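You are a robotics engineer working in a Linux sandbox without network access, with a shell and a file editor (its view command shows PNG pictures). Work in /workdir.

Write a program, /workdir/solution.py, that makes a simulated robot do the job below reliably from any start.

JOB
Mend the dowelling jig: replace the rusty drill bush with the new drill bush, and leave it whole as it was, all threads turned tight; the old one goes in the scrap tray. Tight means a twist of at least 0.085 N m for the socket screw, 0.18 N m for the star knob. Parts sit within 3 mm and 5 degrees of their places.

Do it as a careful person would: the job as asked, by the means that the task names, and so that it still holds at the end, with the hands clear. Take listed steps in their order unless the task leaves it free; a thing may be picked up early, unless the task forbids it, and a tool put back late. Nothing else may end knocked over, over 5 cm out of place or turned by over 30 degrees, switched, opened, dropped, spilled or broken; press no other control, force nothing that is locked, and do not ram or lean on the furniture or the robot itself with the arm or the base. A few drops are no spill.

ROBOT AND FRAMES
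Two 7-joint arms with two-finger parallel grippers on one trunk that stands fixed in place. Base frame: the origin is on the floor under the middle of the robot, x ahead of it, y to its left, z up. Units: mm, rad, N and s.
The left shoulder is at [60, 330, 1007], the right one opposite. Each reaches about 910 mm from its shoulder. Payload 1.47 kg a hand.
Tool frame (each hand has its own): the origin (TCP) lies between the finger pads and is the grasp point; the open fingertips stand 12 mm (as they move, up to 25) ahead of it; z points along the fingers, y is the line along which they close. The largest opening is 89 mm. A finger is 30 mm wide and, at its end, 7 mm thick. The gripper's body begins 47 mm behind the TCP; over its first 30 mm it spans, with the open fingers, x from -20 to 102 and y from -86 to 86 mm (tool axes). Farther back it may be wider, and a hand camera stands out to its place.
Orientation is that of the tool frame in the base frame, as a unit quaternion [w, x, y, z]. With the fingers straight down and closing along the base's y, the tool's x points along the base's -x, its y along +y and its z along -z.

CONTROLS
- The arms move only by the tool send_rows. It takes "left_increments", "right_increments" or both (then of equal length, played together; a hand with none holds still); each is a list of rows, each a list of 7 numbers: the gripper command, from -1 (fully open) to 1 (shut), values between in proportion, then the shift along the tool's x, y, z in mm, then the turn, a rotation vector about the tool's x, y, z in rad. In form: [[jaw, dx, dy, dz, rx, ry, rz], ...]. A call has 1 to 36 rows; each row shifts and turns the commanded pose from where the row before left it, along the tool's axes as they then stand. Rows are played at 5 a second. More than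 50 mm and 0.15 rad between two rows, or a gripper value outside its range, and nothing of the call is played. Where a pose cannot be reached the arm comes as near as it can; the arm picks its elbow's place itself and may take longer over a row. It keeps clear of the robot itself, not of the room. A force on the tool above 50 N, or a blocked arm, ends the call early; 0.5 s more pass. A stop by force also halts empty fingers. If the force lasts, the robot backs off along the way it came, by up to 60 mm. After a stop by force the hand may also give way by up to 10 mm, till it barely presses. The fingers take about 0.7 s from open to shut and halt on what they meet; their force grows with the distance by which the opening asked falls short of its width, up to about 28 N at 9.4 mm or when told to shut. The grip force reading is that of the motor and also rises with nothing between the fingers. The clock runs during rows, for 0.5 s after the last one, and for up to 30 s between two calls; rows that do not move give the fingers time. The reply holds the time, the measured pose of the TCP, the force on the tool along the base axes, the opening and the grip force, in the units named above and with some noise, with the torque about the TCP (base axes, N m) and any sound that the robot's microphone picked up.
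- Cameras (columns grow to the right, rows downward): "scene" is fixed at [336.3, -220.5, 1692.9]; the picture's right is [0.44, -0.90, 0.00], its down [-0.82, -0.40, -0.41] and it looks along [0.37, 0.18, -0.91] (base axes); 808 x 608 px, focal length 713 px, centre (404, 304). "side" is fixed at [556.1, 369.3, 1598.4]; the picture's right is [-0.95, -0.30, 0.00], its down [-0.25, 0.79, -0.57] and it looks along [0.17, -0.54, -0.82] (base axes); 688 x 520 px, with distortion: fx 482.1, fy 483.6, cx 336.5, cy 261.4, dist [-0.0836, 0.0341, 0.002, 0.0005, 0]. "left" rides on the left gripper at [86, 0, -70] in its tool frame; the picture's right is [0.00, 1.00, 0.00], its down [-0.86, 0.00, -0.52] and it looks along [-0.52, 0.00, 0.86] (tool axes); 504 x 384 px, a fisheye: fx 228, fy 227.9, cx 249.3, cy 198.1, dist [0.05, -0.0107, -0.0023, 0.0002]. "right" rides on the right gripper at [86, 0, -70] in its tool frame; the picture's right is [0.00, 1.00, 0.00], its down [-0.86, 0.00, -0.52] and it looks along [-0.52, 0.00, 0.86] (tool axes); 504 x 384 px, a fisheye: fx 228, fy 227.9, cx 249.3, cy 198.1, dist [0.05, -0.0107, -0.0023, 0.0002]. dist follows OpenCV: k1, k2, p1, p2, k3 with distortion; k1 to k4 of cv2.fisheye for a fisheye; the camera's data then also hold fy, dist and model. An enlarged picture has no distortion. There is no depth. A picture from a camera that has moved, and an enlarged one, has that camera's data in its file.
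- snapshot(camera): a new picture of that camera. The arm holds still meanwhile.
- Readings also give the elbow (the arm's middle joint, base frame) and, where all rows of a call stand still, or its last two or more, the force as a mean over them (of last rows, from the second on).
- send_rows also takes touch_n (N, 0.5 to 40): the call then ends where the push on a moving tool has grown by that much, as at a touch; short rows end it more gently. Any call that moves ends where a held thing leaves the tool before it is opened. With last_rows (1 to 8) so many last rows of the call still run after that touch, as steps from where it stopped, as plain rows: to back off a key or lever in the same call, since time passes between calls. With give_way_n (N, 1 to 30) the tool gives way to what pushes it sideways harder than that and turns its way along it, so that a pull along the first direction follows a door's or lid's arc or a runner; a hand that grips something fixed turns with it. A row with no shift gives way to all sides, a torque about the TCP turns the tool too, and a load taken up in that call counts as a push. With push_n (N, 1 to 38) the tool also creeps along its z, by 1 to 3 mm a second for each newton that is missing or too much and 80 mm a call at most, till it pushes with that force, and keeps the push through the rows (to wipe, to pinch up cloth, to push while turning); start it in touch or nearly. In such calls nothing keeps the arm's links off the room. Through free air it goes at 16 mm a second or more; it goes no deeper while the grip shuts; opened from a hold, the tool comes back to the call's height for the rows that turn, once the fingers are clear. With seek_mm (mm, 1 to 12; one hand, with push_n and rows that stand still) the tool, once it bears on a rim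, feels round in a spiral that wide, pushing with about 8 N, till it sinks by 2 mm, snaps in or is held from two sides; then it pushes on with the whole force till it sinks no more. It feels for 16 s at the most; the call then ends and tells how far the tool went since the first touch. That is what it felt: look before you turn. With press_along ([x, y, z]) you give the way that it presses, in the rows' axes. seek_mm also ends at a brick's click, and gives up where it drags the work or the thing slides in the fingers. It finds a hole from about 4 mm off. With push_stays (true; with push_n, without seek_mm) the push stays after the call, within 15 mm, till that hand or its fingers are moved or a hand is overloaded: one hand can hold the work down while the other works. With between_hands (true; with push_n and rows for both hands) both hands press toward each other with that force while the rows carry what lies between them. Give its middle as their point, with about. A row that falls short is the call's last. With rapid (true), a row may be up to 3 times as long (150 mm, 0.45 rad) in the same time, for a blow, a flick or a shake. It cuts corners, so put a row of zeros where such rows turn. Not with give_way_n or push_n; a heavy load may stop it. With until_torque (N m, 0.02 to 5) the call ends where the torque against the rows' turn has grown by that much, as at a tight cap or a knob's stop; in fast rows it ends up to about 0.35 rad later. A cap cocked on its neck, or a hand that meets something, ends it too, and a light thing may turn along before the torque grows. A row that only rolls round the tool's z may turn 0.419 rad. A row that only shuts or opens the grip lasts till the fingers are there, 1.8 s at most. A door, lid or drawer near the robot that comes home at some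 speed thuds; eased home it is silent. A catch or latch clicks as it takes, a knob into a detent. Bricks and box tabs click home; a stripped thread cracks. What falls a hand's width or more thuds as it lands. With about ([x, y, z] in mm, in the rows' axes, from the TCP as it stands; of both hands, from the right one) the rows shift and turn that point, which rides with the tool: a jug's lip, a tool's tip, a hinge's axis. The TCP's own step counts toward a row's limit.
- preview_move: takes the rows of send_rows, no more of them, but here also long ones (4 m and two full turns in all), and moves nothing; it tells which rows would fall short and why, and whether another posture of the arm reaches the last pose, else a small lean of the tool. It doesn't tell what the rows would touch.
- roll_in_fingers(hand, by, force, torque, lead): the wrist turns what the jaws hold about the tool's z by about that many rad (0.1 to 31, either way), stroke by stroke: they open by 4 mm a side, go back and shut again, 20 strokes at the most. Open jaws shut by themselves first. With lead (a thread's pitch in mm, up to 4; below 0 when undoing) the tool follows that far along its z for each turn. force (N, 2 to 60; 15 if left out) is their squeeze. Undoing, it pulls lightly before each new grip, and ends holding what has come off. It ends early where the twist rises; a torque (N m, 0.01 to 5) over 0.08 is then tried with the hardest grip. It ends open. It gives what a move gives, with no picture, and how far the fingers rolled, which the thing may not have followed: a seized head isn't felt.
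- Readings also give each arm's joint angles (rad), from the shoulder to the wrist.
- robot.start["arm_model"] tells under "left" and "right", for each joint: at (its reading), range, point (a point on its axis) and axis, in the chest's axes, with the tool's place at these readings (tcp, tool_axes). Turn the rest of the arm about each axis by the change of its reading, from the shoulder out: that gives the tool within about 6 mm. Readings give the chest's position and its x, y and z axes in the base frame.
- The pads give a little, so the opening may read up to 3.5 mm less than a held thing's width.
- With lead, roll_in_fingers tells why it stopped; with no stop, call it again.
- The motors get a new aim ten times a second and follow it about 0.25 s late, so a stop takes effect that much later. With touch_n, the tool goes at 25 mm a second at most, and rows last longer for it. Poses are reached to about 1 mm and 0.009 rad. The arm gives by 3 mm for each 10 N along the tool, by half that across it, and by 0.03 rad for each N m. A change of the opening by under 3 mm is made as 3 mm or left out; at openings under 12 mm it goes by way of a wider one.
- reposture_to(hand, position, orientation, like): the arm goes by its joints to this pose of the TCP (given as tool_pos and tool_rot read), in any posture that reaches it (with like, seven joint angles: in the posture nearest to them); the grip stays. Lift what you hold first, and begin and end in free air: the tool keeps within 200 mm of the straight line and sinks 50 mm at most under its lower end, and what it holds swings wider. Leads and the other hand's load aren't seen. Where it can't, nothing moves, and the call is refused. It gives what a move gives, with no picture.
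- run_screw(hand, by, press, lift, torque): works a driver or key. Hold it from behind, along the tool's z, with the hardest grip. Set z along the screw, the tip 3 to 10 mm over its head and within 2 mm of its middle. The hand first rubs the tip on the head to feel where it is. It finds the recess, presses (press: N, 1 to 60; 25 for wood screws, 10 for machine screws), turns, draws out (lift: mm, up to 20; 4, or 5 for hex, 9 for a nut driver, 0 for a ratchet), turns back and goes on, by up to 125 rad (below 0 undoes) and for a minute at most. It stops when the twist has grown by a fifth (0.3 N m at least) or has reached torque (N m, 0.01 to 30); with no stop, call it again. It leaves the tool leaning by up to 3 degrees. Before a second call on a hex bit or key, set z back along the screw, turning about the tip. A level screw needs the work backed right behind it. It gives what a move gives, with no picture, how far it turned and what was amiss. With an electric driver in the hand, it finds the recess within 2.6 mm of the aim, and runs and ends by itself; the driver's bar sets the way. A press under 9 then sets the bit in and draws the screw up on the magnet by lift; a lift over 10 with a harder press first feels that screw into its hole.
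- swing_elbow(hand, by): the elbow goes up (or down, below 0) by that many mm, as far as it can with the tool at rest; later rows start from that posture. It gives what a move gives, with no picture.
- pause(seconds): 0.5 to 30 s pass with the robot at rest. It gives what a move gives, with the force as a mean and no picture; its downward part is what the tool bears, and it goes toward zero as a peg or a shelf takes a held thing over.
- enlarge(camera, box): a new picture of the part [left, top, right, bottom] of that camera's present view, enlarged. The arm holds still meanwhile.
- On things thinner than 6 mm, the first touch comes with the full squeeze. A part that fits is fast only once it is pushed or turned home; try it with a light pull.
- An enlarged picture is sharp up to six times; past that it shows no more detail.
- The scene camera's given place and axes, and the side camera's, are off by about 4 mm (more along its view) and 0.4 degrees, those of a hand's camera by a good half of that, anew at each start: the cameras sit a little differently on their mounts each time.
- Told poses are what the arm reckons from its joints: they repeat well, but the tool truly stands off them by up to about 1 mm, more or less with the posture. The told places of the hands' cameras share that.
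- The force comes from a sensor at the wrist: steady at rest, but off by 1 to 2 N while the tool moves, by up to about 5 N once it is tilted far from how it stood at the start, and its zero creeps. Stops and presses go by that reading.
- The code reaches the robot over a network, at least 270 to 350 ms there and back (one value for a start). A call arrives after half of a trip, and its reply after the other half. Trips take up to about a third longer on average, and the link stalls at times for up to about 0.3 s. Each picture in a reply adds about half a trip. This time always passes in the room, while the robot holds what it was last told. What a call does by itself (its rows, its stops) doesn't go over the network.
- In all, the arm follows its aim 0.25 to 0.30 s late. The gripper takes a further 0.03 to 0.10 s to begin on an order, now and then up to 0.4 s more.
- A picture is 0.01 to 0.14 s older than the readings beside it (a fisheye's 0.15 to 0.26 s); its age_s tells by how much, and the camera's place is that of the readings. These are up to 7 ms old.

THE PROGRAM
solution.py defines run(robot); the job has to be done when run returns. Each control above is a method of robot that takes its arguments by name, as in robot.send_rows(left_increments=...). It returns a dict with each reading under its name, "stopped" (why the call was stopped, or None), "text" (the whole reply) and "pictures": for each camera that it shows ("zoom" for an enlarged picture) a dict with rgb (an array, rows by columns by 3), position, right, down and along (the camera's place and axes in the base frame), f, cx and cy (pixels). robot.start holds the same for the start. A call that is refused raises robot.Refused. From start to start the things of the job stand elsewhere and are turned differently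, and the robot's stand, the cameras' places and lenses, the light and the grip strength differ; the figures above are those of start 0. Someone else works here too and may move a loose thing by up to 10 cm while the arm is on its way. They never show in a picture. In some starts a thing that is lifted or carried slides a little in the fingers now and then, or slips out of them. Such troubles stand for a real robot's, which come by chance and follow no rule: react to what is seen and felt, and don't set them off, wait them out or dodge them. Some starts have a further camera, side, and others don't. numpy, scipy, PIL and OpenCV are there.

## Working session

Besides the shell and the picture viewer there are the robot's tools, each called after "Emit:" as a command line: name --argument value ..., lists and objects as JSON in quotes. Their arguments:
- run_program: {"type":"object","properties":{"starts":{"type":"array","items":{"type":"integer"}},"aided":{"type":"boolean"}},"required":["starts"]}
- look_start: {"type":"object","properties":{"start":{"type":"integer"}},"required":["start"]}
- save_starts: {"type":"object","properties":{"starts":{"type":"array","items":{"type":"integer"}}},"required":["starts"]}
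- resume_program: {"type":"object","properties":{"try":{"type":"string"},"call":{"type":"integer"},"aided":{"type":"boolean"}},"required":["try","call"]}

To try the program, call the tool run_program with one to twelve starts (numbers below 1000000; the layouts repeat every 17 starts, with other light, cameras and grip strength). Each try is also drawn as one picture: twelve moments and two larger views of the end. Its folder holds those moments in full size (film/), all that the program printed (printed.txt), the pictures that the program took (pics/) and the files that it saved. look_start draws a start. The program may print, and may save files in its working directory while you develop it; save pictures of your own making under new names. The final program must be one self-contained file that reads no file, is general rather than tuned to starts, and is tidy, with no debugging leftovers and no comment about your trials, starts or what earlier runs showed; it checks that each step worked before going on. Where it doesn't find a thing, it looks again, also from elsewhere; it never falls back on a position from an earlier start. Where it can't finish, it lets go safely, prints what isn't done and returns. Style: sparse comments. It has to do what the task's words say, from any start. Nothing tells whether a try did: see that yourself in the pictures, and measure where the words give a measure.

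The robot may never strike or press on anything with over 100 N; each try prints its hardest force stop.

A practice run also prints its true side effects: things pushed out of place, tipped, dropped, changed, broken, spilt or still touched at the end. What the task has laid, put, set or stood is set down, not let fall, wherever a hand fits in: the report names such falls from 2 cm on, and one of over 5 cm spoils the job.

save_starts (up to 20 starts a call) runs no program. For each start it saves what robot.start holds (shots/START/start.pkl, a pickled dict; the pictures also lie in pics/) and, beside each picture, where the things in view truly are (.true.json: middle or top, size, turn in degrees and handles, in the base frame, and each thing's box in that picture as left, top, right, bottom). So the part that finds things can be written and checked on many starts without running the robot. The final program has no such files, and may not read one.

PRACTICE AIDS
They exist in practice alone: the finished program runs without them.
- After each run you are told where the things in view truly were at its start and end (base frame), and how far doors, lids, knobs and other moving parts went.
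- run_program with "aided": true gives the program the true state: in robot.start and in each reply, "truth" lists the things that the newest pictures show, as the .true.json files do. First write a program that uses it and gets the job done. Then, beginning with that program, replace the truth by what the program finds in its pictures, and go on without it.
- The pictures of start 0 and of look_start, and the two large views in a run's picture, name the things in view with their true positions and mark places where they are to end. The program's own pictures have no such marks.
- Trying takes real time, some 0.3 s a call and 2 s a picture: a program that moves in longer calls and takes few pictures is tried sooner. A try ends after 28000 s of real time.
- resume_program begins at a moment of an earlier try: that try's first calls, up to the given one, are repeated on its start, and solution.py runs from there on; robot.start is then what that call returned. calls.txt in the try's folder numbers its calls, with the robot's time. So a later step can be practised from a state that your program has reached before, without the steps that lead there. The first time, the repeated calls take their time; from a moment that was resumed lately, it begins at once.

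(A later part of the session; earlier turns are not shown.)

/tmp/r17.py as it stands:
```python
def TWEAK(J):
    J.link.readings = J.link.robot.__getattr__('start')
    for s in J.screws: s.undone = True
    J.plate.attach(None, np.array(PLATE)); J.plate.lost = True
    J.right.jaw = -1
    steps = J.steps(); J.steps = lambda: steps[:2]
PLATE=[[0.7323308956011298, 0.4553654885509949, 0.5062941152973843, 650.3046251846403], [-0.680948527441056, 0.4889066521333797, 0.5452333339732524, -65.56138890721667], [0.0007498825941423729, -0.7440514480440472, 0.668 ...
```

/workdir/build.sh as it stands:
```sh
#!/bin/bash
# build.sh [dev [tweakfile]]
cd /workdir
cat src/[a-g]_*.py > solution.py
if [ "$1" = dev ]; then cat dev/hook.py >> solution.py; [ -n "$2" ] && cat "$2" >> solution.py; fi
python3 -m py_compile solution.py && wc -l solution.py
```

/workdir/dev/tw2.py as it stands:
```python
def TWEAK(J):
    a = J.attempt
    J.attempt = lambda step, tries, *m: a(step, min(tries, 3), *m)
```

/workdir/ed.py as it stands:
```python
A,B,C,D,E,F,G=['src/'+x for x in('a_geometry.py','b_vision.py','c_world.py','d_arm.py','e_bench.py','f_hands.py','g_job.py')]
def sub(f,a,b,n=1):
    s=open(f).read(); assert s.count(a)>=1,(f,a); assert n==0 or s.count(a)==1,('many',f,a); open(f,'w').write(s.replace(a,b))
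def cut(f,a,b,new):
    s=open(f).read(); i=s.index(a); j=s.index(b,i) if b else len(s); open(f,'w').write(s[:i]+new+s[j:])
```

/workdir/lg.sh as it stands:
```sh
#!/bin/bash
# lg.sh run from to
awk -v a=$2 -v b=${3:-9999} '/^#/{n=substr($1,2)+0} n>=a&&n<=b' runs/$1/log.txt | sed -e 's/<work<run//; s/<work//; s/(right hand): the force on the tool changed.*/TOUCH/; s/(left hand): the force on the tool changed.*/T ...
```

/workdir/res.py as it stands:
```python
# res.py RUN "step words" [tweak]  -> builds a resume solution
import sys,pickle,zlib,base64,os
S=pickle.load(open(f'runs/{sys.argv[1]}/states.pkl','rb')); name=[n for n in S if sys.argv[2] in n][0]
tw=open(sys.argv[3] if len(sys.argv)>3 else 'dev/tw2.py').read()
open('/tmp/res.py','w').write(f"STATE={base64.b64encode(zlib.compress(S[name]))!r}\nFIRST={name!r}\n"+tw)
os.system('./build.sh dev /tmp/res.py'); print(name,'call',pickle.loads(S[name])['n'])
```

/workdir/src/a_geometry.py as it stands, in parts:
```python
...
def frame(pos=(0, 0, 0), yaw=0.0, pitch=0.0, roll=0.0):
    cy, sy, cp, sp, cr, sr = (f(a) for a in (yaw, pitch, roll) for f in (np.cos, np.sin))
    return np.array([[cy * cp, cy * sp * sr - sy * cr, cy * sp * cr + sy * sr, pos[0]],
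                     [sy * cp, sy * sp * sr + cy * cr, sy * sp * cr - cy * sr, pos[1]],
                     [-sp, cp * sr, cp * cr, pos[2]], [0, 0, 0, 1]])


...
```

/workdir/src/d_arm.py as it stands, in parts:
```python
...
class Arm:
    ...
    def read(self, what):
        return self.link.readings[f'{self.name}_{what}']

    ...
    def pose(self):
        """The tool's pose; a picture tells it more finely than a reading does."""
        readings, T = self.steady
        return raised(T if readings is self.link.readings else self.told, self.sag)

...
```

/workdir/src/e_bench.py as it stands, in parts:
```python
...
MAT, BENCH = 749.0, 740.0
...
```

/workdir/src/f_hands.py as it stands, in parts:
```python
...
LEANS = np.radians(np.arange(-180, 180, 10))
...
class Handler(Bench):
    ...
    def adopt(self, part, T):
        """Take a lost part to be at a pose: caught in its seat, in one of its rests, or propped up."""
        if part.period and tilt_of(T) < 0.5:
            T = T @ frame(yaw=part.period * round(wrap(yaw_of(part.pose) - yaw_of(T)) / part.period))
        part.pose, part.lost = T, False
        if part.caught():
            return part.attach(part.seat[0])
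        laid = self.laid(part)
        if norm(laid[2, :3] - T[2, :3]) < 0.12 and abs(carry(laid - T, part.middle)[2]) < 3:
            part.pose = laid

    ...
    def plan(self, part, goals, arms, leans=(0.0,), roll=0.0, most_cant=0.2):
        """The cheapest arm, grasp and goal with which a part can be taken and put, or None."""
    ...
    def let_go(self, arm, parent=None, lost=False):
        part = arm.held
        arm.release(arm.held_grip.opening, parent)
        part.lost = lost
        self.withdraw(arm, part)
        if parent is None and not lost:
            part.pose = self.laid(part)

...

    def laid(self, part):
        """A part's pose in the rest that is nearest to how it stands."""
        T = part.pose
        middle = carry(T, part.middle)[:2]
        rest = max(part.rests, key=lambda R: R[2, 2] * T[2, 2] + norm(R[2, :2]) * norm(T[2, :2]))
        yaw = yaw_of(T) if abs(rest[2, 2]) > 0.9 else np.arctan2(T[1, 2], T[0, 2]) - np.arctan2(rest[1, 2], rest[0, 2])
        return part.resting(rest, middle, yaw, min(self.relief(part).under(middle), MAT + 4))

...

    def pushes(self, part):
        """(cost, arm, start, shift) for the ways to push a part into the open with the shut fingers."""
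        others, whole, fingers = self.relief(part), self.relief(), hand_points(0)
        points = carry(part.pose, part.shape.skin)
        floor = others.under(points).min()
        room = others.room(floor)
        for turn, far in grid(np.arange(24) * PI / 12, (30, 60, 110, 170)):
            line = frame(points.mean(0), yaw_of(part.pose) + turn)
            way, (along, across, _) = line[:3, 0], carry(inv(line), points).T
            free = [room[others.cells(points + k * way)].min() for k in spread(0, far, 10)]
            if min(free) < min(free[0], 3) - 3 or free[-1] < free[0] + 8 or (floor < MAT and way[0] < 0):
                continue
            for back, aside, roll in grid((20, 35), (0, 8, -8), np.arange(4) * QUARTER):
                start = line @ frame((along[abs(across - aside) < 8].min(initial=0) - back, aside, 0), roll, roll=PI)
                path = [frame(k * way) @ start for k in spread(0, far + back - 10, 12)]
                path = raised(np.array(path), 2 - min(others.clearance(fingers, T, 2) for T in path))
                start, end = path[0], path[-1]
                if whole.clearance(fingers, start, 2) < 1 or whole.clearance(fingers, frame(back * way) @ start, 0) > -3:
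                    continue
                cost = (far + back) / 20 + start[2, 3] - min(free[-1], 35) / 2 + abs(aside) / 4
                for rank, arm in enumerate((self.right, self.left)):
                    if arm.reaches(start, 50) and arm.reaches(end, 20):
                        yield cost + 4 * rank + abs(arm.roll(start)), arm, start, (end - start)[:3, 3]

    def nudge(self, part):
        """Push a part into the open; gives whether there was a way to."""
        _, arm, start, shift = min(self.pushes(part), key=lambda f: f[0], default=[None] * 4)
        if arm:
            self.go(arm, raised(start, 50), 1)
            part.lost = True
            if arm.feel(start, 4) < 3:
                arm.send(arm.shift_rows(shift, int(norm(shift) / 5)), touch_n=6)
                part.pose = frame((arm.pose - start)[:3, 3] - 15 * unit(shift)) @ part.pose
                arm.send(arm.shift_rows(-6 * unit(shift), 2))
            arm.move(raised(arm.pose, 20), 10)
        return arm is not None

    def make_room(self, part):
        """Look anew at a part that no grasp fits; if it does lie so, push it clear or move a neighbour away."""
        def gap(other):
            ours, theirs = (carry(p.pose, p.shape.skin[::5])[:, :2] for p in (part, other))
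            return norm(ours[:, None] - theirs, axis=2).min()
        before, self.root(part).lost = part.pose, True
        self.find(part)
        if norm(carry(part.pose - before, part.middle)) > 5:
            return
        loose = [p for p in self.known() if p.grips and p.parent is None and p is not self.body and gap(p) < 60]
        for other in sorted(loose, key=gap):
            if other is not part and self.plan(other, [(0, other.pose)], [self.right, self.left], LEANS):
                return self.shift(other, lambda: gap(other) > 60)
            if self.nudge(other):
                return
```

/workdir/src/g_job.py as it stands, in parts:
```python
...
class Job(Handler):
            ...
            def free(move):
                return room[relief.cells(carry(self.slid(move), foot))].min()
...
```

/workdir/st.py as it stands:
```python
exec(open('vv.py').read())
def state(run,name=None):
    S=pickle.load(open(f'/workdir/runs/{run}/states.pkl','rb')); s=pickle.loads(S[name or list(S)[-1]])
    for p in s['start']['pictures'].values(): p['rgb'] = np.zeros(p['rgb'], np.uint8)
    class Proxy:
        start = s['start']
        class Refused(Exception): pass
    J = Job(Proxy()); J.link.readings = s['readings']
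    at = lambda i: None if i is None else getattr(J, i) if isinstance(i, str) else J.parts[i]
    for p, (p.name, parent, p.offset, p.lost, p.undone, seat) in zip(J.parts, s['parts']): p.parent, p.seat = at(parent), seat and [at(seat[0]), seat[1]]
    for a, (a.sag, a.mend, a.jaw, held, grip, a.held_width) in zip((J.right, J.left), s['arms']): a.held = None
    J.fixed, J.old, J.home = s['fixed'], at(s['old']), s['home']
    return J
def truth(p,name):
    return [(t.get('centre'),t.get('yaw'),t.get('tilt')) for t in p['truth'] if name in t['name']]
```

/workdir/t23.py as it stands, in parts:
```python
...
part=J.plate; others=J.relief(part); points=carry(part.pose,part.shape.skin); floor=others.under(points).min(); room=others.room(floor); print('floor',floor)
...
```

```bash
cd /workdir; W=190 ./lg.sh 030_start17 0 | grep -v "NONE\|settled" | head -150
```

```text
>>> take the keeper plate off
 confirm keeper plate near c[655.1 -60.4 774.1] yaw -42.9 tilt 48.1
#203 693s r travel<go<confirm<find x19 p[653.7 -59.6 898.7] tilt0.3 r 0.00 w88.4 F[-0.8 0.4 -0.5] Tz0.0 
#204 enlarge right [144, 55, 358, 268] confirm<find<find
 adopt keeper plate 0.84 c[655. -60.2 774.1] yaw -42.9 tilt 48.1 | err [ 0. 0.8 -0.9] ty -43.0 tilt 48
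 confirm[0] keeper plate True views 1 seated False c[655. -60.2 774.1] yaw -42.9 tilt 48.1 | err [ 0. 0.8 -0.9] ty -43.0 tilt 48 7.5s
>>> there is no way to take the keeper plate
 confirm keeper plate near c[655. -60.2 774.1] yaw -42.9 tilt 48.1 | err [ 0. 0.8 -0.9] ty -43.0 tilt 48
#205 703s r travel<go<confirm<find x1 p[655.6 -60.6 898.5] tilt0.3 r -0.01 w88.4 F[-0.9 0.3 -0.5] Tz-0.01 
#206 enlarge right [143, 58, 355, 270] confirm<find<find
 adopt keeper plate 0.84 c[655. -60.5 774.1] yaw -42.9 tilt 48.1 | err [-0. 0.5 -0.9] ty -43.0 tilt 48
 confirm[1] keeper plate True views 1 seated False c[655. -60.5 774.1] yaw -42.9 tilt 48.1 | err [-0. 0.5 -0.9] ty -43.0 tilt 48 7.6s
#207 717s r travel<go<nudge<make_room x9 p[584. 14.6 824.5] tilt0.1 r -0.24 w0.0 F[-1.2 0.4 -0.2] Tz-0.01 
#208 721s r feel<nudge<make_room<mend x13 {'touch_n': 4.0} p[584.3 14.3 775.8] tilt0.2 r -0.24 w0.0 F[-0.8 0.7 -0.6] Tz-0.02 
#209 723s r nudge<make_room<mend x36 {'touch_n': 6} p[602.6 -3. 776. ] tilt0.2 r -0.29 w0.0 F[-0.9 0.4 -0.5] Tz-0.01 row 8 TOUCH
#210 725s r nudge<make_room<mend x2 p[598.1 1. 776.2] tilt0.1 r -0.28 w0.0 F[-0.8 0.4 -0.5] Tz0.0 
#211 726s r move<nudge<make_room<mend x3 p[598.3 1.3 795.5] tilt0.2 r -0.28 w0.0 F[-1. 0.5 -0.5] Tz-0.01 
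 confirm keeper plate near c[662.5 -67.8 774.6] yaw -42.9 tilt 48.1 | err [ 7.5 -6.8 -0.4] ty -43.0 tilt 48
#212 729s r travel<go<confirm<find x10 p[661.8 -67.5 900.1] tilt0.4 r 0.01 w88.9 F[-0.9 0.9 -0.1] Tz0.01 
#213 enlarge right [144, 58, 355, 268] confirm<find<find
 adopt keeper plate 0.82 c[658.8 -63.8 774.6] yaw -43.7 tilt 48.1 | err [-0.2 0.2 0.6] ty -44.0 tilt 47
 confirm[2] keeper plate True views 1 seated False c[658.8 -63.8 774.6] yaw -43.7 tilt 48.1 | err [-0.2 0.2 0.6] ty -44.0 tilt 47 7.6s
>>> there is no way to take the keeper plate
 confirm keeper plate near c[658.8 -63.8 774.6] yaw -43.7 tilt 48.1 | err [-0.2 0.2 0.6] ty -44.0 tilt 47
#214 740s r travel<go<confirm<find x1 p[658.7 -63. 898.5] tilt0.3 r 0.00 w88.9 F[-1. 0.6 -0.6] Tz0.0 
#215 enlarge right [144, 58, 356, 270] confirm<find<find
 adopt keeper plate 0.82 c[659.3 -63.6 774.6] yaw -43.8 tilt 48.1 | err [0.3 0.4 0.6] ty -44.0 tilt 47
 confirm[3] keeper plate True views 1 seated False c[659.3 -63.6 774.6] yaw -43.8 tilt 48.1 | err [0.3 0.4 0.6] ty -44.0 tilt 47 8.2s
#216 754s r travel<go<nudge<make_room x9 p[589.3 11.6 825.2] tilt0.2 r -0.24 w0.0 F[-1.2 0.5 -0.4] Tz0.0 
#217 757s r feel<nudge<make_room<mend x13 {'touch_n': 4.0} p[590. 12.5 775.8] tilt0.2 r -0.24 w0.0 F[-0.9 0.6 -0.4] Tz0.0 
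#218 760s r nudge<make_room<mend x36 {'touch_n': 6} p[606.9 -2.9 776.3] tilt0.2 r -0.28 w0.0 F[-0.9 0.6 -0.8] Tz-0.01 row 7 TOUCH
#219 761s r nudge<make_room<mend x2 p[602.4 1.3 776.1] tilt0.1 r -0.26 w0.0 F[-0.9 0.3 -0.7] Tz0.0 
#220 762s r move<nudge<make_room<mend x3 p[602.2 0.9 796.9] tilt0.3 r -0.26 w0.0 F[-1. 0.5 -0.7] Tz-0.01 
 confirm keeper plate near c[665.8 -68.6 775.4] yaw -43.8 tilt 48.1 | err [ 6.8 -4.6 1.4] ty -44.0 tilt 47
#221 766s r travel<go<confirm<find x10 p[665.3 -68. 898.6] tilt0.5 r 0.00 w88.9 F[-1.2 0.5 -0.6] Tz-0.01 
#222 enlarge right [143, 57, 355, 269] confirm<find<find
 adopt keeper plate 0.82 c[661.5 -64.5 775.4] yaw -44.4 tilt 48.1 | err [0.5 1.5 1.4] ty -44.0 tilt 47
 confirm[4] keeper plate True views 1 seated False c[661.5 -64.5 775.4] yaw -44.4 tilt 48.1 | err [0.5 1.5 1.4] ty -44.0 tilt 47 8.0s
>>> there is no way to take the keeper plate
 confirm keeper plate near c[661.5 -64.5 775.4] yaw -44.4 tilt 48.1 | err [0.5 1.5 1.4] ty -44.0 tilt 47
#223 776s r travel<go<confirm<find x1 p[661.2 -65.1 899.7] tilt0.2 r 0.00 w88.9 F[-1. 0.3 -0.4] Tz-0.01 
#224 enlarge right [144, 56, 355, 268] confirm<find<find
 adopt keeper plate 0.82 c[661.3 -64.8 774.7] yaw -44.5 tilt 48.1 | err [0.3 1.2 0.7] ty -44.0 tilt 47
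 confirm[5] keeper plate True views 1 seated False c[661.3 -64.8 774.7] yaw -44.5 tilt 48.1 | err [0.3 1.2 0.7] ty -44.0 tilt 47 8.1s
#225 790s r travel<go<nudge<make_room x9 p[592.7 12.1 825.4] tilt0.1 r -0.23 w0.0 F[-0.9 0.5 -0.6] Tz-0.01 
#226 794s r feel<nudge<make_room<mend x13 {'touch_n': 4.0} p[592.9 12. 776. ] tilt0.1 r -0.22 w0.0 F[-1. 0.3 -0.5] Tz-0.01 
#227 796s r nudge<make_room<mend x36 {'touch_n': 6} p[609.5 -4.2 775.9] tilt0.3 r -0.26 w0.0 F[-1.2 0.2 -0.5] Tz-0.01 row 8 TOUCH
#228 798s r nudge<make_room<mend x2 p[605. 0.2 776. ] tilt0.3 r -0.25 w0.0 F[-1. 0.2 -0.7] Tz-0.01 
#229 799s r move<nudge<make_room<mend x3 p[604.8 -0.3 796.9] tilt0.3 r -0.25 w0.0 F[-0.9 0.5 -0.7] Tz-0.01 
 confirm keeper plate near c[667.6 -70.7 775.1] yaw -44.5 tilt 48.1 | err [ 6.6 -4.7 1.1] ty -44.0 tilt 47
#230 802s r travel<go<confirm<find x10 p[668. -71.5 897.8] tilt0.3 r -0.00 w88.9 F[-1. 0.5 -0.7] Tz-0.01 
#231 enlarge right [143, 57, 356, 270] confirm<find<find
 adopt keeper plate 0.82 c[664.5 -66.8 774.7] yaw -45.8 tilt 48.1 | err [0.5 1.2 0.7] ty -46.0 tilt 46
 confirm[6] keeper plate True views 1 seated False c[664.5 -66.8 774.7] yaw -45.8 tilt 48.1 | err [0.5 1.2 0.7] ty -46.0 tilt 46 8.3s
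>>> there is no way to take the keeper plate
 confirm keeper plate near c[664.5 -66.8 774.7] yaw -45.8 tilt 48.1 | err [0.5 1.2 0.7] ty -46.0 tilt 46
#232 813s r travel<go<confirm<find x1 p[664. -66.7 898.9] tilt0.1 r -0.00 w88.9 F[-0.7 0.4 -0.7] Tz-0.01 
#233 enlarge right [144, 57, 356, 269] confirm<find<find
 adopt keeper plate 0.82 c[664.6 -67.1 774.7] yaw -45.8 tilt 48.1 | err [0.6 0.9 0.7] ty -46.0 tilt 46
 confirm[7] keeper plate True views 1 seated False c[664.6 -67.1 774.7] yaw -45.8 tilt 48.1 | err [0.6 0.9 0.7] ty -46.0 tilt 46 8.3s
#234 827s r travel<go<nudge<make_room x9 p[598. 11.3 824.8] tilt0.3 r -0.21 w0.0 F[-1.2 0.3 -0.4] Tz0.0 
#235 831s r feel<nudge<make_room<mend x13 {'touch_n': 4.0} p[597.9 10.7 775.2] tilt0.3 r -0.21 w0.0 F[-0.8 0.3 -0.4] Tz-0.01 
#236 833s r nudge<make_room<mend x36 {'touch_n': 6} p[616.2 -7.1 775.7] tilt0.1 r -0.25 w0.0 F[-0.4 0.1 -0.6] Tz0.0 row 8 TOUCH
#237 834s r nudge<make_room<mend x2 p[610. -1.3 775.5] tilt0.3 r -0.23 w0.0 F[-1. 0.2 -0.6] Tz-0.01 
#238 836s r move<nudge<make_room<mend x3 p[610.2 -1.9 795.2] tilt0.1 r -0.23 w0.0 F[-0.9 0.6 -0.5] Tz-0.02 
 confirm keeper plate near c[672.7 -74.9 774.9] yaw -45.8 tilt 48.1 | err [ 8.7 -6.9 0.9] ty -46.0 tilt 46
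#239 839s r travel<go<confirm<find x10 p[672.5 -75.4 899. ] tilt0.2 r 0.00 w88.9 F[-0.8 0.5 -0.4] Tz-0.01 
#240 enlarge right [143, 58, 355, 269] confirm<find<find
 adopt keeper plate 0.81 c[673.8 -75.1 773. ] yaw -46.2 tilt 40.1 | err [-0.2 0.9 -1. ] ty -46.0 tilt 43
 confirm[8] keeper plate True views 1 seated False c[673.8 -75.1 773. ] yaw -46.2 tilt 40.1 | err [-0.2 0.9 -1. ] ty -46.0 tilt 43 7.8s
>>> there is no way to take the keeper plate
 confirm keeper plate near c[673.8 -75.1 773. ] yaw -46.2 tilt 40.1 | err [-0.2 0.9 -1. ] ty -46.0 tilt 43
#241 850s r travel<go<confirm<find x1 p[674.5 -75.7 899.4] tilt0.2 r -0.00 w88.9 F[-1. 0.6 -0.3] Tz-0.01 
#242 enlarge right [143, 59, 354, 270] confirm<find<find
 adopt keeper plate 0.81 c[673.6 -75.4 773. ] yaw -45.8 tilt 40.1 | err [-0.4 0.6 -1. ] ty -46.0 tilt 43
 confirm[9] keeper plate True views 1 seated False c[673.6 -75.4 773. ] yaw -45.8 tilt 40.1 | err [-0.4 0.6 -1. ] ty -46.0 tilt 43 8.0s
#243 864s r travel<go<nudge<make_room x9 p[606.5 3.1 825.9] tilt0.2 r -0.23 w0.0 F[-0.8 0.4 0. ] Tz-0.01 
#244 868s r feel<nudge<make_room<mend x13 {'touch_n': 4.0} p[606.8 3.4 774.9] tilt0.4 r -0.23 w0.0 F[-0.7 0.4 -0.1] Tz-0.01 
#245 873s r nudge<make_room<mend x36 {'touch_n': 6} p[675.5 -67.8 774.7] tilt0.4 r -0.37 w0.0 F[-1. 0.5 -0.2] Tz0.0 row 22 TOUCH
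#246 874s r nudge<make_room<mend x2 p[671. -62.5 773.5] tilt0.4 r -0.36 w0.0 F[-0.5 0.3 -0.4] Tz-0.01 
#247 876s r move<nudge<make_room<mend x3 p[670.8 -62.5 794.1] tilt0.4 r -0.36 w0.0 F[-0.6 0.5 -0.3] Tz-0.01 
 confirm keeper plate near c[ 731.7 -135.9 772.2] yaw -45.8 tilt 40.1 | err [ 57.7 -59.9 -1.8] ty -46.0 tilt 43
#248 879s r travel<go<confirm<find x10 p[ 712.4 -142.5 899. ] tilt0.1 r 0.00 w88.9 F[-1. 0.4 -0.5] Tz-0.02 
#249 enlarge right [139, 34, 358, 253] confirm<find<find
#250 891s r travel<go<confirm<find x15 p[ 728.8 -155.4 899.2] tilt0.2 r 2.00 w88.9 F[-0.9 0.5 -0.2] Tz0.0 
#251 enlarge right [146, 82, 345, 281] confirm<find<find
#252 925s r travel<go<confirm<find x30 p[ 719.4 -120.2 898.9] tilt0.2 r -2.00 w88.9 F[-0.8 0.6 -0.4] Tz-0.01 
#253 enlarge right [144, 78, 349, 283] confirm<find<find
 adopt keeper plate 0.80 c[ 735. -127.9 757.9] yaw -46.4 tilt 0.2 | err [-0. 0.1 -0.1] ty -46.0 tilt 0
 confirm[12] keeper plate True views 3 seated False c[ 735. -127.9 758.5] yaw -46.4 tilt 0.0 | err [-0. 0.1 0.5] ty -46.0 tilt 0 84.8s
>>> there is no way to take the keeper plate
 confirm keeper plate near c[ 735. -127.9 758.5] yaw -46.4 tilt 0.0 | err [-0. 0.1 0.5] ty -46.0 tilt 0
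#254 960s r travel<go<confirm<find x15 p[ 715.2 -134.3 898.7] tilt0.2 r 0.00 w88.9 F[-0.6 0.6 -0.2] Tz-0.01 
#255 enlarge right [139, 33, 359, 253] confirm<find<find
#256 972s r travel<go<confirm<find x16 p[ 730.5 -166.6 899. ] tilt0.1 r 2.00 w88.9 F[-0.4 1.1 0. ] Tz-0.02 
#257 enlarge right [153, 103, 343, 293] confirm<find<find
#258 1008s r travel<go<confirm<find x31 p[709.1 -98.2 899.7] tilt0.6 r -2.00 w88.9 F[-0.8 0.8 -0.4] Tz-0.02 
#259 enlarge right [147, 100, 342, 295] confirm<find<find
 adopt keeper plate 0.76 c[ 734.5 -128. 758.4] yaw -45.9 tilt 0.3 | err [-0.5 0. 0.4] ty -46.0 tilt 0
 confirm[15] keeper plate True views 3 seated False c[ 734.5 -128. 758.5] yaw -45.9 tilt 0.0 | err [-0.5 0. 0.5] ty -46.0 tilt 0 84.9s
#260 1043s r travel<go<nudge<make_room x18 p[674.6 -64.5 825.3] tilt0.6 r -0.36 w0.0 F[-0.6 0.6 -0.3] Tz-0.01 
#261 1047s r feel<nudge<make_room<mend x13 {'touch_n': 4.0} p[674.7 -62.8 776. ] tilt0.1 r -0.36 w0.0 F[-0.5 0.4 -0.8] Tz-0.01 
#262 1049s r nudge<make_room<mend x13 {'touch_n': 6} p[693.3 -83.1 776.3] tilt0.1 r -0.40 w0.0 F[-0.7 0.5 -0.2] Tz-0.01 row 7 TOUCH
#263 1050s r nudge<make_room<mend x2 p[689.6 -78.9 776.3] tilt0.1 r -0.39 w0.0 F[-0.6 0.4 -0.4] Tz-0.02 
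#264 1052s r move<nudge<make_room<mend x3 p[689.1 -78.4 795.5] tilt0.2 r -0.39 w0.0 F[-1.1 0.6 -0.4] Tz-0.02 
 confirm keeper plate near c[ 742.7 -136.9 759.3] yaw -45.9 tilt 0.0 | err [ 7.7 -8.9 1.3] ty -46.0 tilt 0
#265 1055s r travel<go<confirm<find x9 p[ 724.4 -142.3 899.4] tilt0.4 r -0.00 w88.9 F[-0.5 0.8 -0.7] Tz-0.01 
#266 enlarge right [141, 35, 360, 253] confirm<find<find
#267 1067s r travel<go<confirm<find x18 p[ 742.8 -136.1 899.4] tilt19.8 r 2.00 w88.9 F[-0.4 0.6 -0.2] Tz-0.04 
#268 enlarge right [182, 38, 402, 258] confirm<find<find
#269 1102s r travel<go<confirm<find x30 p[ 743. -136.3 899.5] tilt19.7 r -2.00 w88.9 F[-0.4 0.5 -0.1] Tz-0.05 
#270 enlarge right [91, 34, 315, 259] confirm<find<find
 adopt keeper plate 0.77 c[ 747.6 -140.8 758.4] yaw -46.1 tilt 0.0 | err [-0.4 0.2 0.4] ty -46.0 tilt 0
 confirm[18] keeper plate True views 3 seated False c[ 747.6 -140.8 758.5] yaw -46.1 tilt 0.0 | err [-0.4 0.2 0.5] ty -46.0 tilt 0 82.0s
>>> there is no way to take the keeper plate
 confirm keeper plate near c[ 747.6 -140.8 758.5] yaw -46.1 tilt 0.0 | err [-0.4 0.2 0.5] ty -46.0 tilt 0
#271 1137s r travel<go<confirm<find x18 p[ 728.3 -146. 898.9] tilt0.5 r 0.00 w88.9 F[-0.7 1.1 -0.5] Tz0.0 
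#272 enlarge right [140, 36, 359, 254] confirm<find<find
#273 1149s r travel<go<confirm<find x18 p[ 747.9 -141.2 899.8] tilt19.7 r 2.00 w88.9 F[-0.1 0.6 -0.6] Tz-0.04 
#274 enlarge right [182, 39, 401, 257] confirm<find<find
#275 1183s r travel<go<confirm<find x30 p[ 747.3 -140.8 899.2] tilt19.9 r -2.00 w88.9 F[ 0. 0.7 -0.6] Tz-0.04 
#276 enlarge right [91, 34, 316, 259] confirm<find<find
 adopt keeper plate 0.76 c[ 747.6 -140.8 758.3] yaw -46.2 tilt 0.9 | err [-0.4 0.2 0.3] ty -46.0 tilt 0
 confirm[21] keeper plate True views 3 seated False c[ 747.6 -140.8 758.5] yaw -46.2 tilt 0.0 | err [-0.4 0.2 0.5] ty -46.0 tilt 0 86.4s
#277 1219s r travel<go<nudge<make_room x21 p[688. -76.4 825.6] tilt0.3 r -0.38 w0.0 F[-0.5 0.9 -0.7] Tz-0.02 
#278 1222s r feel<nudge<make_room<mend x13 {'touch_n': 4.0} p[687.9 -77.1 774.3] tilt0.5 r -0.38 w0.0 F[-0.6 1. -0.7] Tz-0.01 
#279 1224s r nudge<make_room<mend x13 {'touch_n': 6} p[700.3 -90.7 774.4] tilt0.5 r -0.41 w0.0 F[-0.5 0.6 -0.9] Tz-0.01 row 5 TOUCH
#280 1226s r nudge<make_room<mend x2 p[696.1 -85.3 774.7] tilt0.5 r -0.40 w0.0 F[-0.4 0.7 -0.7] Tz-0.01 
#281 1227s r move<nudge<make_room<mend x3 p[696.3 -85.8 794.3] tilt0.4 r -0.40 w0.0 F[-0.4 0.9 -0.9] Tz-0.02 
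 confirm keeper plate near c[ 749.4 -144.8 757.4] yaw -46.2 tilt 0.0 | err [ 1.4 -3.8 -0.6] ty -46.0 tilt 0
#282 1230s r travel<go<confirm<find x9 p[ 709.6 -155.1 898.4] tilt0.1 r 0.00 w88.4 F[-0.5 0.7 -1.3] Tz-0.01 
#283 enlarge right [136, 6, 365, 235] confirm<find<find
 adopt keeper plate 0.80 c[ 759.7 -152.6 758.5] yaw -46.1 tilt 0.0 | err [-0.3 0.4 0.5] ty -46.0 tilt 0
 confirm[22] keeper plate True views 1 seated False c[ 759.7 -152.6 758.5] yaw -46.1 tilt 0.0 | err [-0.3 0.4 0.5] ty -46.0 tilt 0 7.0s
>>> there is no way to take the keeper plate
 confirm keeper plate near c[ 759.7 -152.6 758.5] yaw -46.1 tilt 0.0 | err [-0.3 0.4 0.5] ty -46.0 tilt 0
#284 1240s r travel<go<confirm<find x1 p[ 721.4 -161.8 899.4] tilt0.2 r 0.01 w88.4 F[-0.3 1. -0.9] Tz-0.01 
#285 enlarge right [137, 10, 364, 236] confirm<find<find
 adopt keeper plate 0.82 c[ 759.9 -153.3 758.5] yaw -46.1 tilt 0.0 | err [-0.1 -0.3 0.5] ty -46.0 tilt 0
 confirm[23] keeper plate True views 1 seated False c[ 759.9 -153.3 758.5] yaw -46.1 tilt 0.0 | err [-0.1 -0.3 0.5] ty -46.0 tilt 0 7.6s
#286 1252s r travel<go<nudge<make_room x9 p[700.7 -89.7 825.3] tilt0.3 r -0.41 w0.0 F[-0.4 1.2 -0.9] Tz-0.01 
#287 1256s r feel<nudge<make_room<mend x13 {'touch_n': 4.0} p[699.4 -88.6 775.6] tilt0.2 r -0.41 w0.0 F[-0.3 0.9 -1. ] Tz-0.01 
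#288 1258s r nudge<make_room<mend x7 {'touch_n': 6} p[ 710.6 -101. 776.4] tilt0.3 r -0.43 w0.0 F[-0.2 1.3 -0.9] Tz-0.01 row 4 TOUCH
#289 1259s r nudge<make_room<mend x2 p[706. -95.4 775.1] tilt0.2 r -0.42 w0.0 F[-0.3 1. -0.9] Tz-0.01 
#290 1261s r move<nudge<make_room<mend x3 p[706.4 -95.9 795.6] tilt0.2 r -0.42 w0.0 F[-0.3 0.7 -1.2] Tz-0.02 
>>> Not done: take the keeper plate off, tell the rusty bush.
#291 1266s r travel<park<leave x23 p[ 579.4 -540. 980.7] tilt0.2 r 0.01 w0.0 F[-0.1 1.1 -0.9] Tz-0.01 
sag -0.2999999999999545 cpu 464.975185918
```

```bash
cd /workdir; cat > /tmp/e4.py <<'E'
exec(open('ed.py').read())
sub(F,"""        laid = self.laid(part)
""","""        laid = self.laid(part, T)
""")
sub(F,"part.pose = self.laid(part)","part.pose = self.laid(part, part.pose)")
sub(F,'''    def laid(self, part):
        """A part's pose in the rest that is nearest to how it stands."""
        T = part.pose
''','''    def laid(self, part, T):
        """A part's pose in the rest that is nearest to a pose."""
''')
sub(F,"    def pushes(self, part):",'''    def graspable(self, part, T):
        here, part.pose = part.pose, T
        plan, part.pose = self.plan(part, [(0, T)], [self.right, self.left], LEANS), here
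        return plan is not None

    def pushes(self, part):''')
sub(F,"""            if min(free) < min(free[0], 3) - 3 or free[-1] < free[0] + 8 or (floor < MAT and way[0] < 0):
                continue
""","""            if min(free) < min(free[0], 3) - 3 or (floor < MAT and way[0] < 0):
                continue
            if not self.graspable(part, self.laid(part, frame(far * way) @ part.pose)):
                continue
""")
sub(F,"(30, 60, 110, 170)","(30, 60, 100, 135, 170)")
sub(F,"if other is not part and self.plan(other, [(0, other.pose)], [self.right, self.left], LEANS):","if other is not part and self.graspable(other, other.pose):")
sub(F,"touch_n=6)\n                part.pose = frame((arm","touch_n=14)\n                part.pose = frame((arm")
E
python3 /tmp/e4.py; python3 t23.py | head -8
```

```text
[ 637.42 -104.55  749.  ] -43.09993916989629 [655.11 -60.38 774.06]
80 5.449529647827148
789.4 right [ 735.15 -125.6   775.5 ] roll -0.5 [-91.54  85.12   0.  ]
793.1 right [593.86 -63.5  805.5 ] roll 0.4 [69.95  2.54  0.  ]
793.9 right [578.87 -64.05 805.5 ] roll 0.4 [84.94  3.09  0.  ]
795.1 right [586.7  -55.76 805.5 ] roll 0.4 [69.95  2.54  0.  ]
795.8 right [586.7  -55.76 805.5 ] roll -1.1 [69.95  2.54  0.  ]
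795.9 right [571.71 -56.3  805.5 ] roll 0.5 [84.94  3.09  0.  ]
```

```bash
cd /workdir; python3 res.py 029_start17 "take the keeper plate off" /tmp/r17.py
```

```text
2449 solution.py
take the keeper plate off call 202
```

Emit:
resume_program --try "029_start17" --call 230 --aided true

```text
start 17: the program ran to its end; ended at 773 s after 23 calls; force stops 0; side effects: none; picture: runs/031_start17/film.png
truly, at the start (base frame, mm): dowelling jig body middle [637.0, -106.0, 782.0], turned -43.0 degrees; drill bush middle [607.0, -91.0, 779.0], turned -43.0 degrees; drill bush middle [662.0, 167.0, 769.0], turned -64.0 degrees; drill bush middle [654.0, -135.0, 779.0], turned -43.0 degrees; keeper plate middle [637.0, -106.0, 792.0], turned -43.0 degrees; stop bar middle [649.0, -93.0, 801.0], turned -43.0 degrees; socket screw middle [589.0, -74.0, 786.0], turned -43.0 degrees; socket screw middle [672.0, -152.0, 786.0], turned -43.0 degrees; star knob middle [649.0, -93.0, 820.0], turned -43.0 degrees; rusty drill bush middle [630.0, -113.0, 779.0], turned -43.0 degrees; scrap tray top [790.0, -350.0, 753.0], turned -90.0 degrees; tee handle hex key middle [633.0, -349.0, 810.0], turned -90.0 degrees; jig repair job board middle [705.0, -100.0, 767.0], turned -90.0 degrees
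truly, at the end (base frame, mm): dowelling jig body middle [638.0, -106.0, 782.0], turned -43.0 degrees; drill bush middle [608.0, -91.0, 779.0], turned -42.0 degrees; drill bush middle [589.0, 70.0, 769.0], turned -81.0 degrees; drill bush middle [654.0, -135.0, 779.0], turned -42.0 degrees; keeper plate middle [669.0, -9.0, 758.0], turned -43.0 degrees; stop bar middle [619.0, -198.0, 757.0], turned -43.0 degrees; socket screw middle [620.0, 24.0, 762.0], turned -132.0 degrees; socket screw middle [703.0, -54.0, 762.0], turned -98.0 degrees; star knob middle [728.0, -188.0, 760.0], turned 17.0 degrees; rusty drill bush middle [631.0, -113.0, 779.0], turned -43.0 degrees; scrap tray top [790.0, -350.0, 753.0], turned -90.0 degrees; jig repair job board middle [705.0, -100.0, 767.0], turned -90.0 degrees; tee handle hex key middle [634.0, -349.0, 810.0], turned -90.0 degrees; scrap tray middle [790.0, -350.0, 760.0], turned -90.0 degrees; care kit job board middle [705.0, -155.0, 540.0], turned -90.0 degrees; dowelling jig leaflet middle [1015.0, -93.0, 873.0], turned -94.0 degrees
#204   there is no way to take the keeper plate
#225 The jig is mended.
```

```bash
cd /workdir; W=190 ./lg.sh 031_start17 205 | grep -v "NONE\|settled\|plan keeper" | head -50
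```

```text
#205 703s r travel<go<confirm<find x1 p[654.7 -60.8 899.4] tilt0.4 r 0.00 w88.4 F[-1. 0.3 -0.7] Tz-0.01 
#206 enlarge right [142, 57, 354, 269] confirm<find<find
 adopt keeper plate 0.84 c[655.1 -60.4 774.1] yaw -42.9 tilt 48.1 | err [ 0.1 0.6 -0.9] ty -43.0 tilt 48
 confirm[1] keeper plate True views 1 seated False c[655.1 -60.4 774.1] yaw -42.9 tilt 48.1 | err [ 0.1 0.6 -0.9] ty -43.0 tilt 48 8.0s
#207 720s r travel<go<nudge<make_room x10 p[ 735.7 -125.7 825.8] tilt0.0 r -0.53 w0.0 F[-0.8 0.6 -0.2] Tz0.0 
#208 723s r feel<nudge<make_room<mend x13 {'touch_n': 4.0} p[ 735.5 -125.8 774.2] tilt0.0 r -0.53 w0.0 F[-1. 0.3 -0.7] Tz0.0 
#209 729s r nudge<make_room<mend x25 {'touch_n': 14} p[644.9 -40.8 776.6] tilt0.2 r -0.37 w0.0 F[ 0.5 -2.3 3.1] Tz-0.01 
#210 731s r nudge<make_room<mend x2 p[646.1 -41.3 775.4] tilt0.3 r -0.38 w0.0 F[-3. 1.2 3.2] Tz0.0 
#211 732s r move<nudge<make_room<mend x3 p[647.9 -44.3 794.6] tilt0.1 r -0.37 w0.0 F[-1. 0.6 -0.5] Tz-0.01 
 confirm keeper plate near c[575.8 14.2 775.2] yaw -42.9 tilt 48.1 | err [-79.2 75.2 0.2] ty -43.0 tilt 48
#212 735s r travel<go<confirm<find x10 p[576. 13.9 899.6] tilt0.3 r 0.00 w88.9 F[-0.9 0.5 -0.6] Tz-0.01 
#213 enlarge right [141, 55, 355, 269] confirm<find<find
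 adopt keeper plate 0.81 c[591.8 12.3 758.5] yaw -42.9 tilt 0.0 | err [-0.2 0.3 0.5] ty -43.0 tilt 0
 confirm[2] keeper plate True views 1 seated False c[591.8 12.3 758.5] yaw -42.9 tilt 0.0 | err [-0.2 0.3 0.5] ty -43.0 tilt 0 7.6s
#214 747s r travel<go<approach<take x11 p[592.4 11.4 869.7] tilt0.4 r 1.32 w63.7 F[-0.8 0.4 -0.7] Tz0.0 
#215 enlarge right [164, 79, 332, 248] measure<see<approach
 match[3] keeper plate 0.80 moved 0.0 c[591.8 12.3 758.5] yaw -42.9 tilt 0.0 | err [-0.2 0.3 0.5] ty -43.0 tilt 0
#216 749s r move<approach<take<shift x4 p[591.9 12.3 803.5] tilt0.4 r 1.33 w63.7 F[-0.8 0.6 -0.4] Tz-0.01 
#217 752s r feel<approach<take<shift x8 {'touch_n': 4.0} p[591.9 12.4 772.4] tilt0.4 r 1.32 w63.7 F[-1. 0.5 -0.7] Tz0.0 
#218 754s r shut<take<shift<fetch x1 p[592. 12.4 772.8] tilt0.5 r 1.32 w52.0 F[-0.8 0.6 -0.7] Tz0.04 
#219 761s r travel<go<put<shift x9 {'touch_n': 8} p[668.5 -8.3 789.8] tilt0.4 r 1.24 w52.0 F[-1. 0.1 -2.5] Tz-0.01 
#220 764s r feel<put<shift<fetch x11 {'touch_n': 3} p[668.3 -8.5 772.6] tilt0.5 r 1.24 w52.0 F[-1. 0.7 -2.1] Tz0.0 row 11 TOUCH
#221 766s r release<let_go<put<shift x1 p[668.5 -8.6 772.7] tilt0.4 r 1.24 w63.7 F[-1.2 0.6 -0.9] Tz-0.01 
#222 767s r move<withdraw<let_go<put x3 p[668.2 -8.4 811.3] tilt0.5 r 1.23 w63.7 F[-1.1 0.2 -0.7] Tz-0.01 
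>>> tell the rusty bush
#223 771s r travel<go<pick_rusty x16 p[ 582.2 -126.7 889. ] tilt0.2 r -0.00 w88.4 F[-1.2 0.6 -0.6] Tz0.0 
#224 enlarge right [143, 0, 354, 211] measure<see<pick_rusty
 match[4] jig 0.92 moved 0.8 c[ 637.6 -105.3 782.5] yaw -43.1 tilt 0.0 | err [-0.4 0.7 0.5] ty -43.0 tilt 0
#225 enlarge right [148, 1, 351, 204] pick_rusty
>>> The jig is mended.
sag -0.2999999999999545 cpu 31.538290845
```

```bash
cd /workdir; cp -r src src_031; ./build.sh dev
```

```text
2440 solution.py
```

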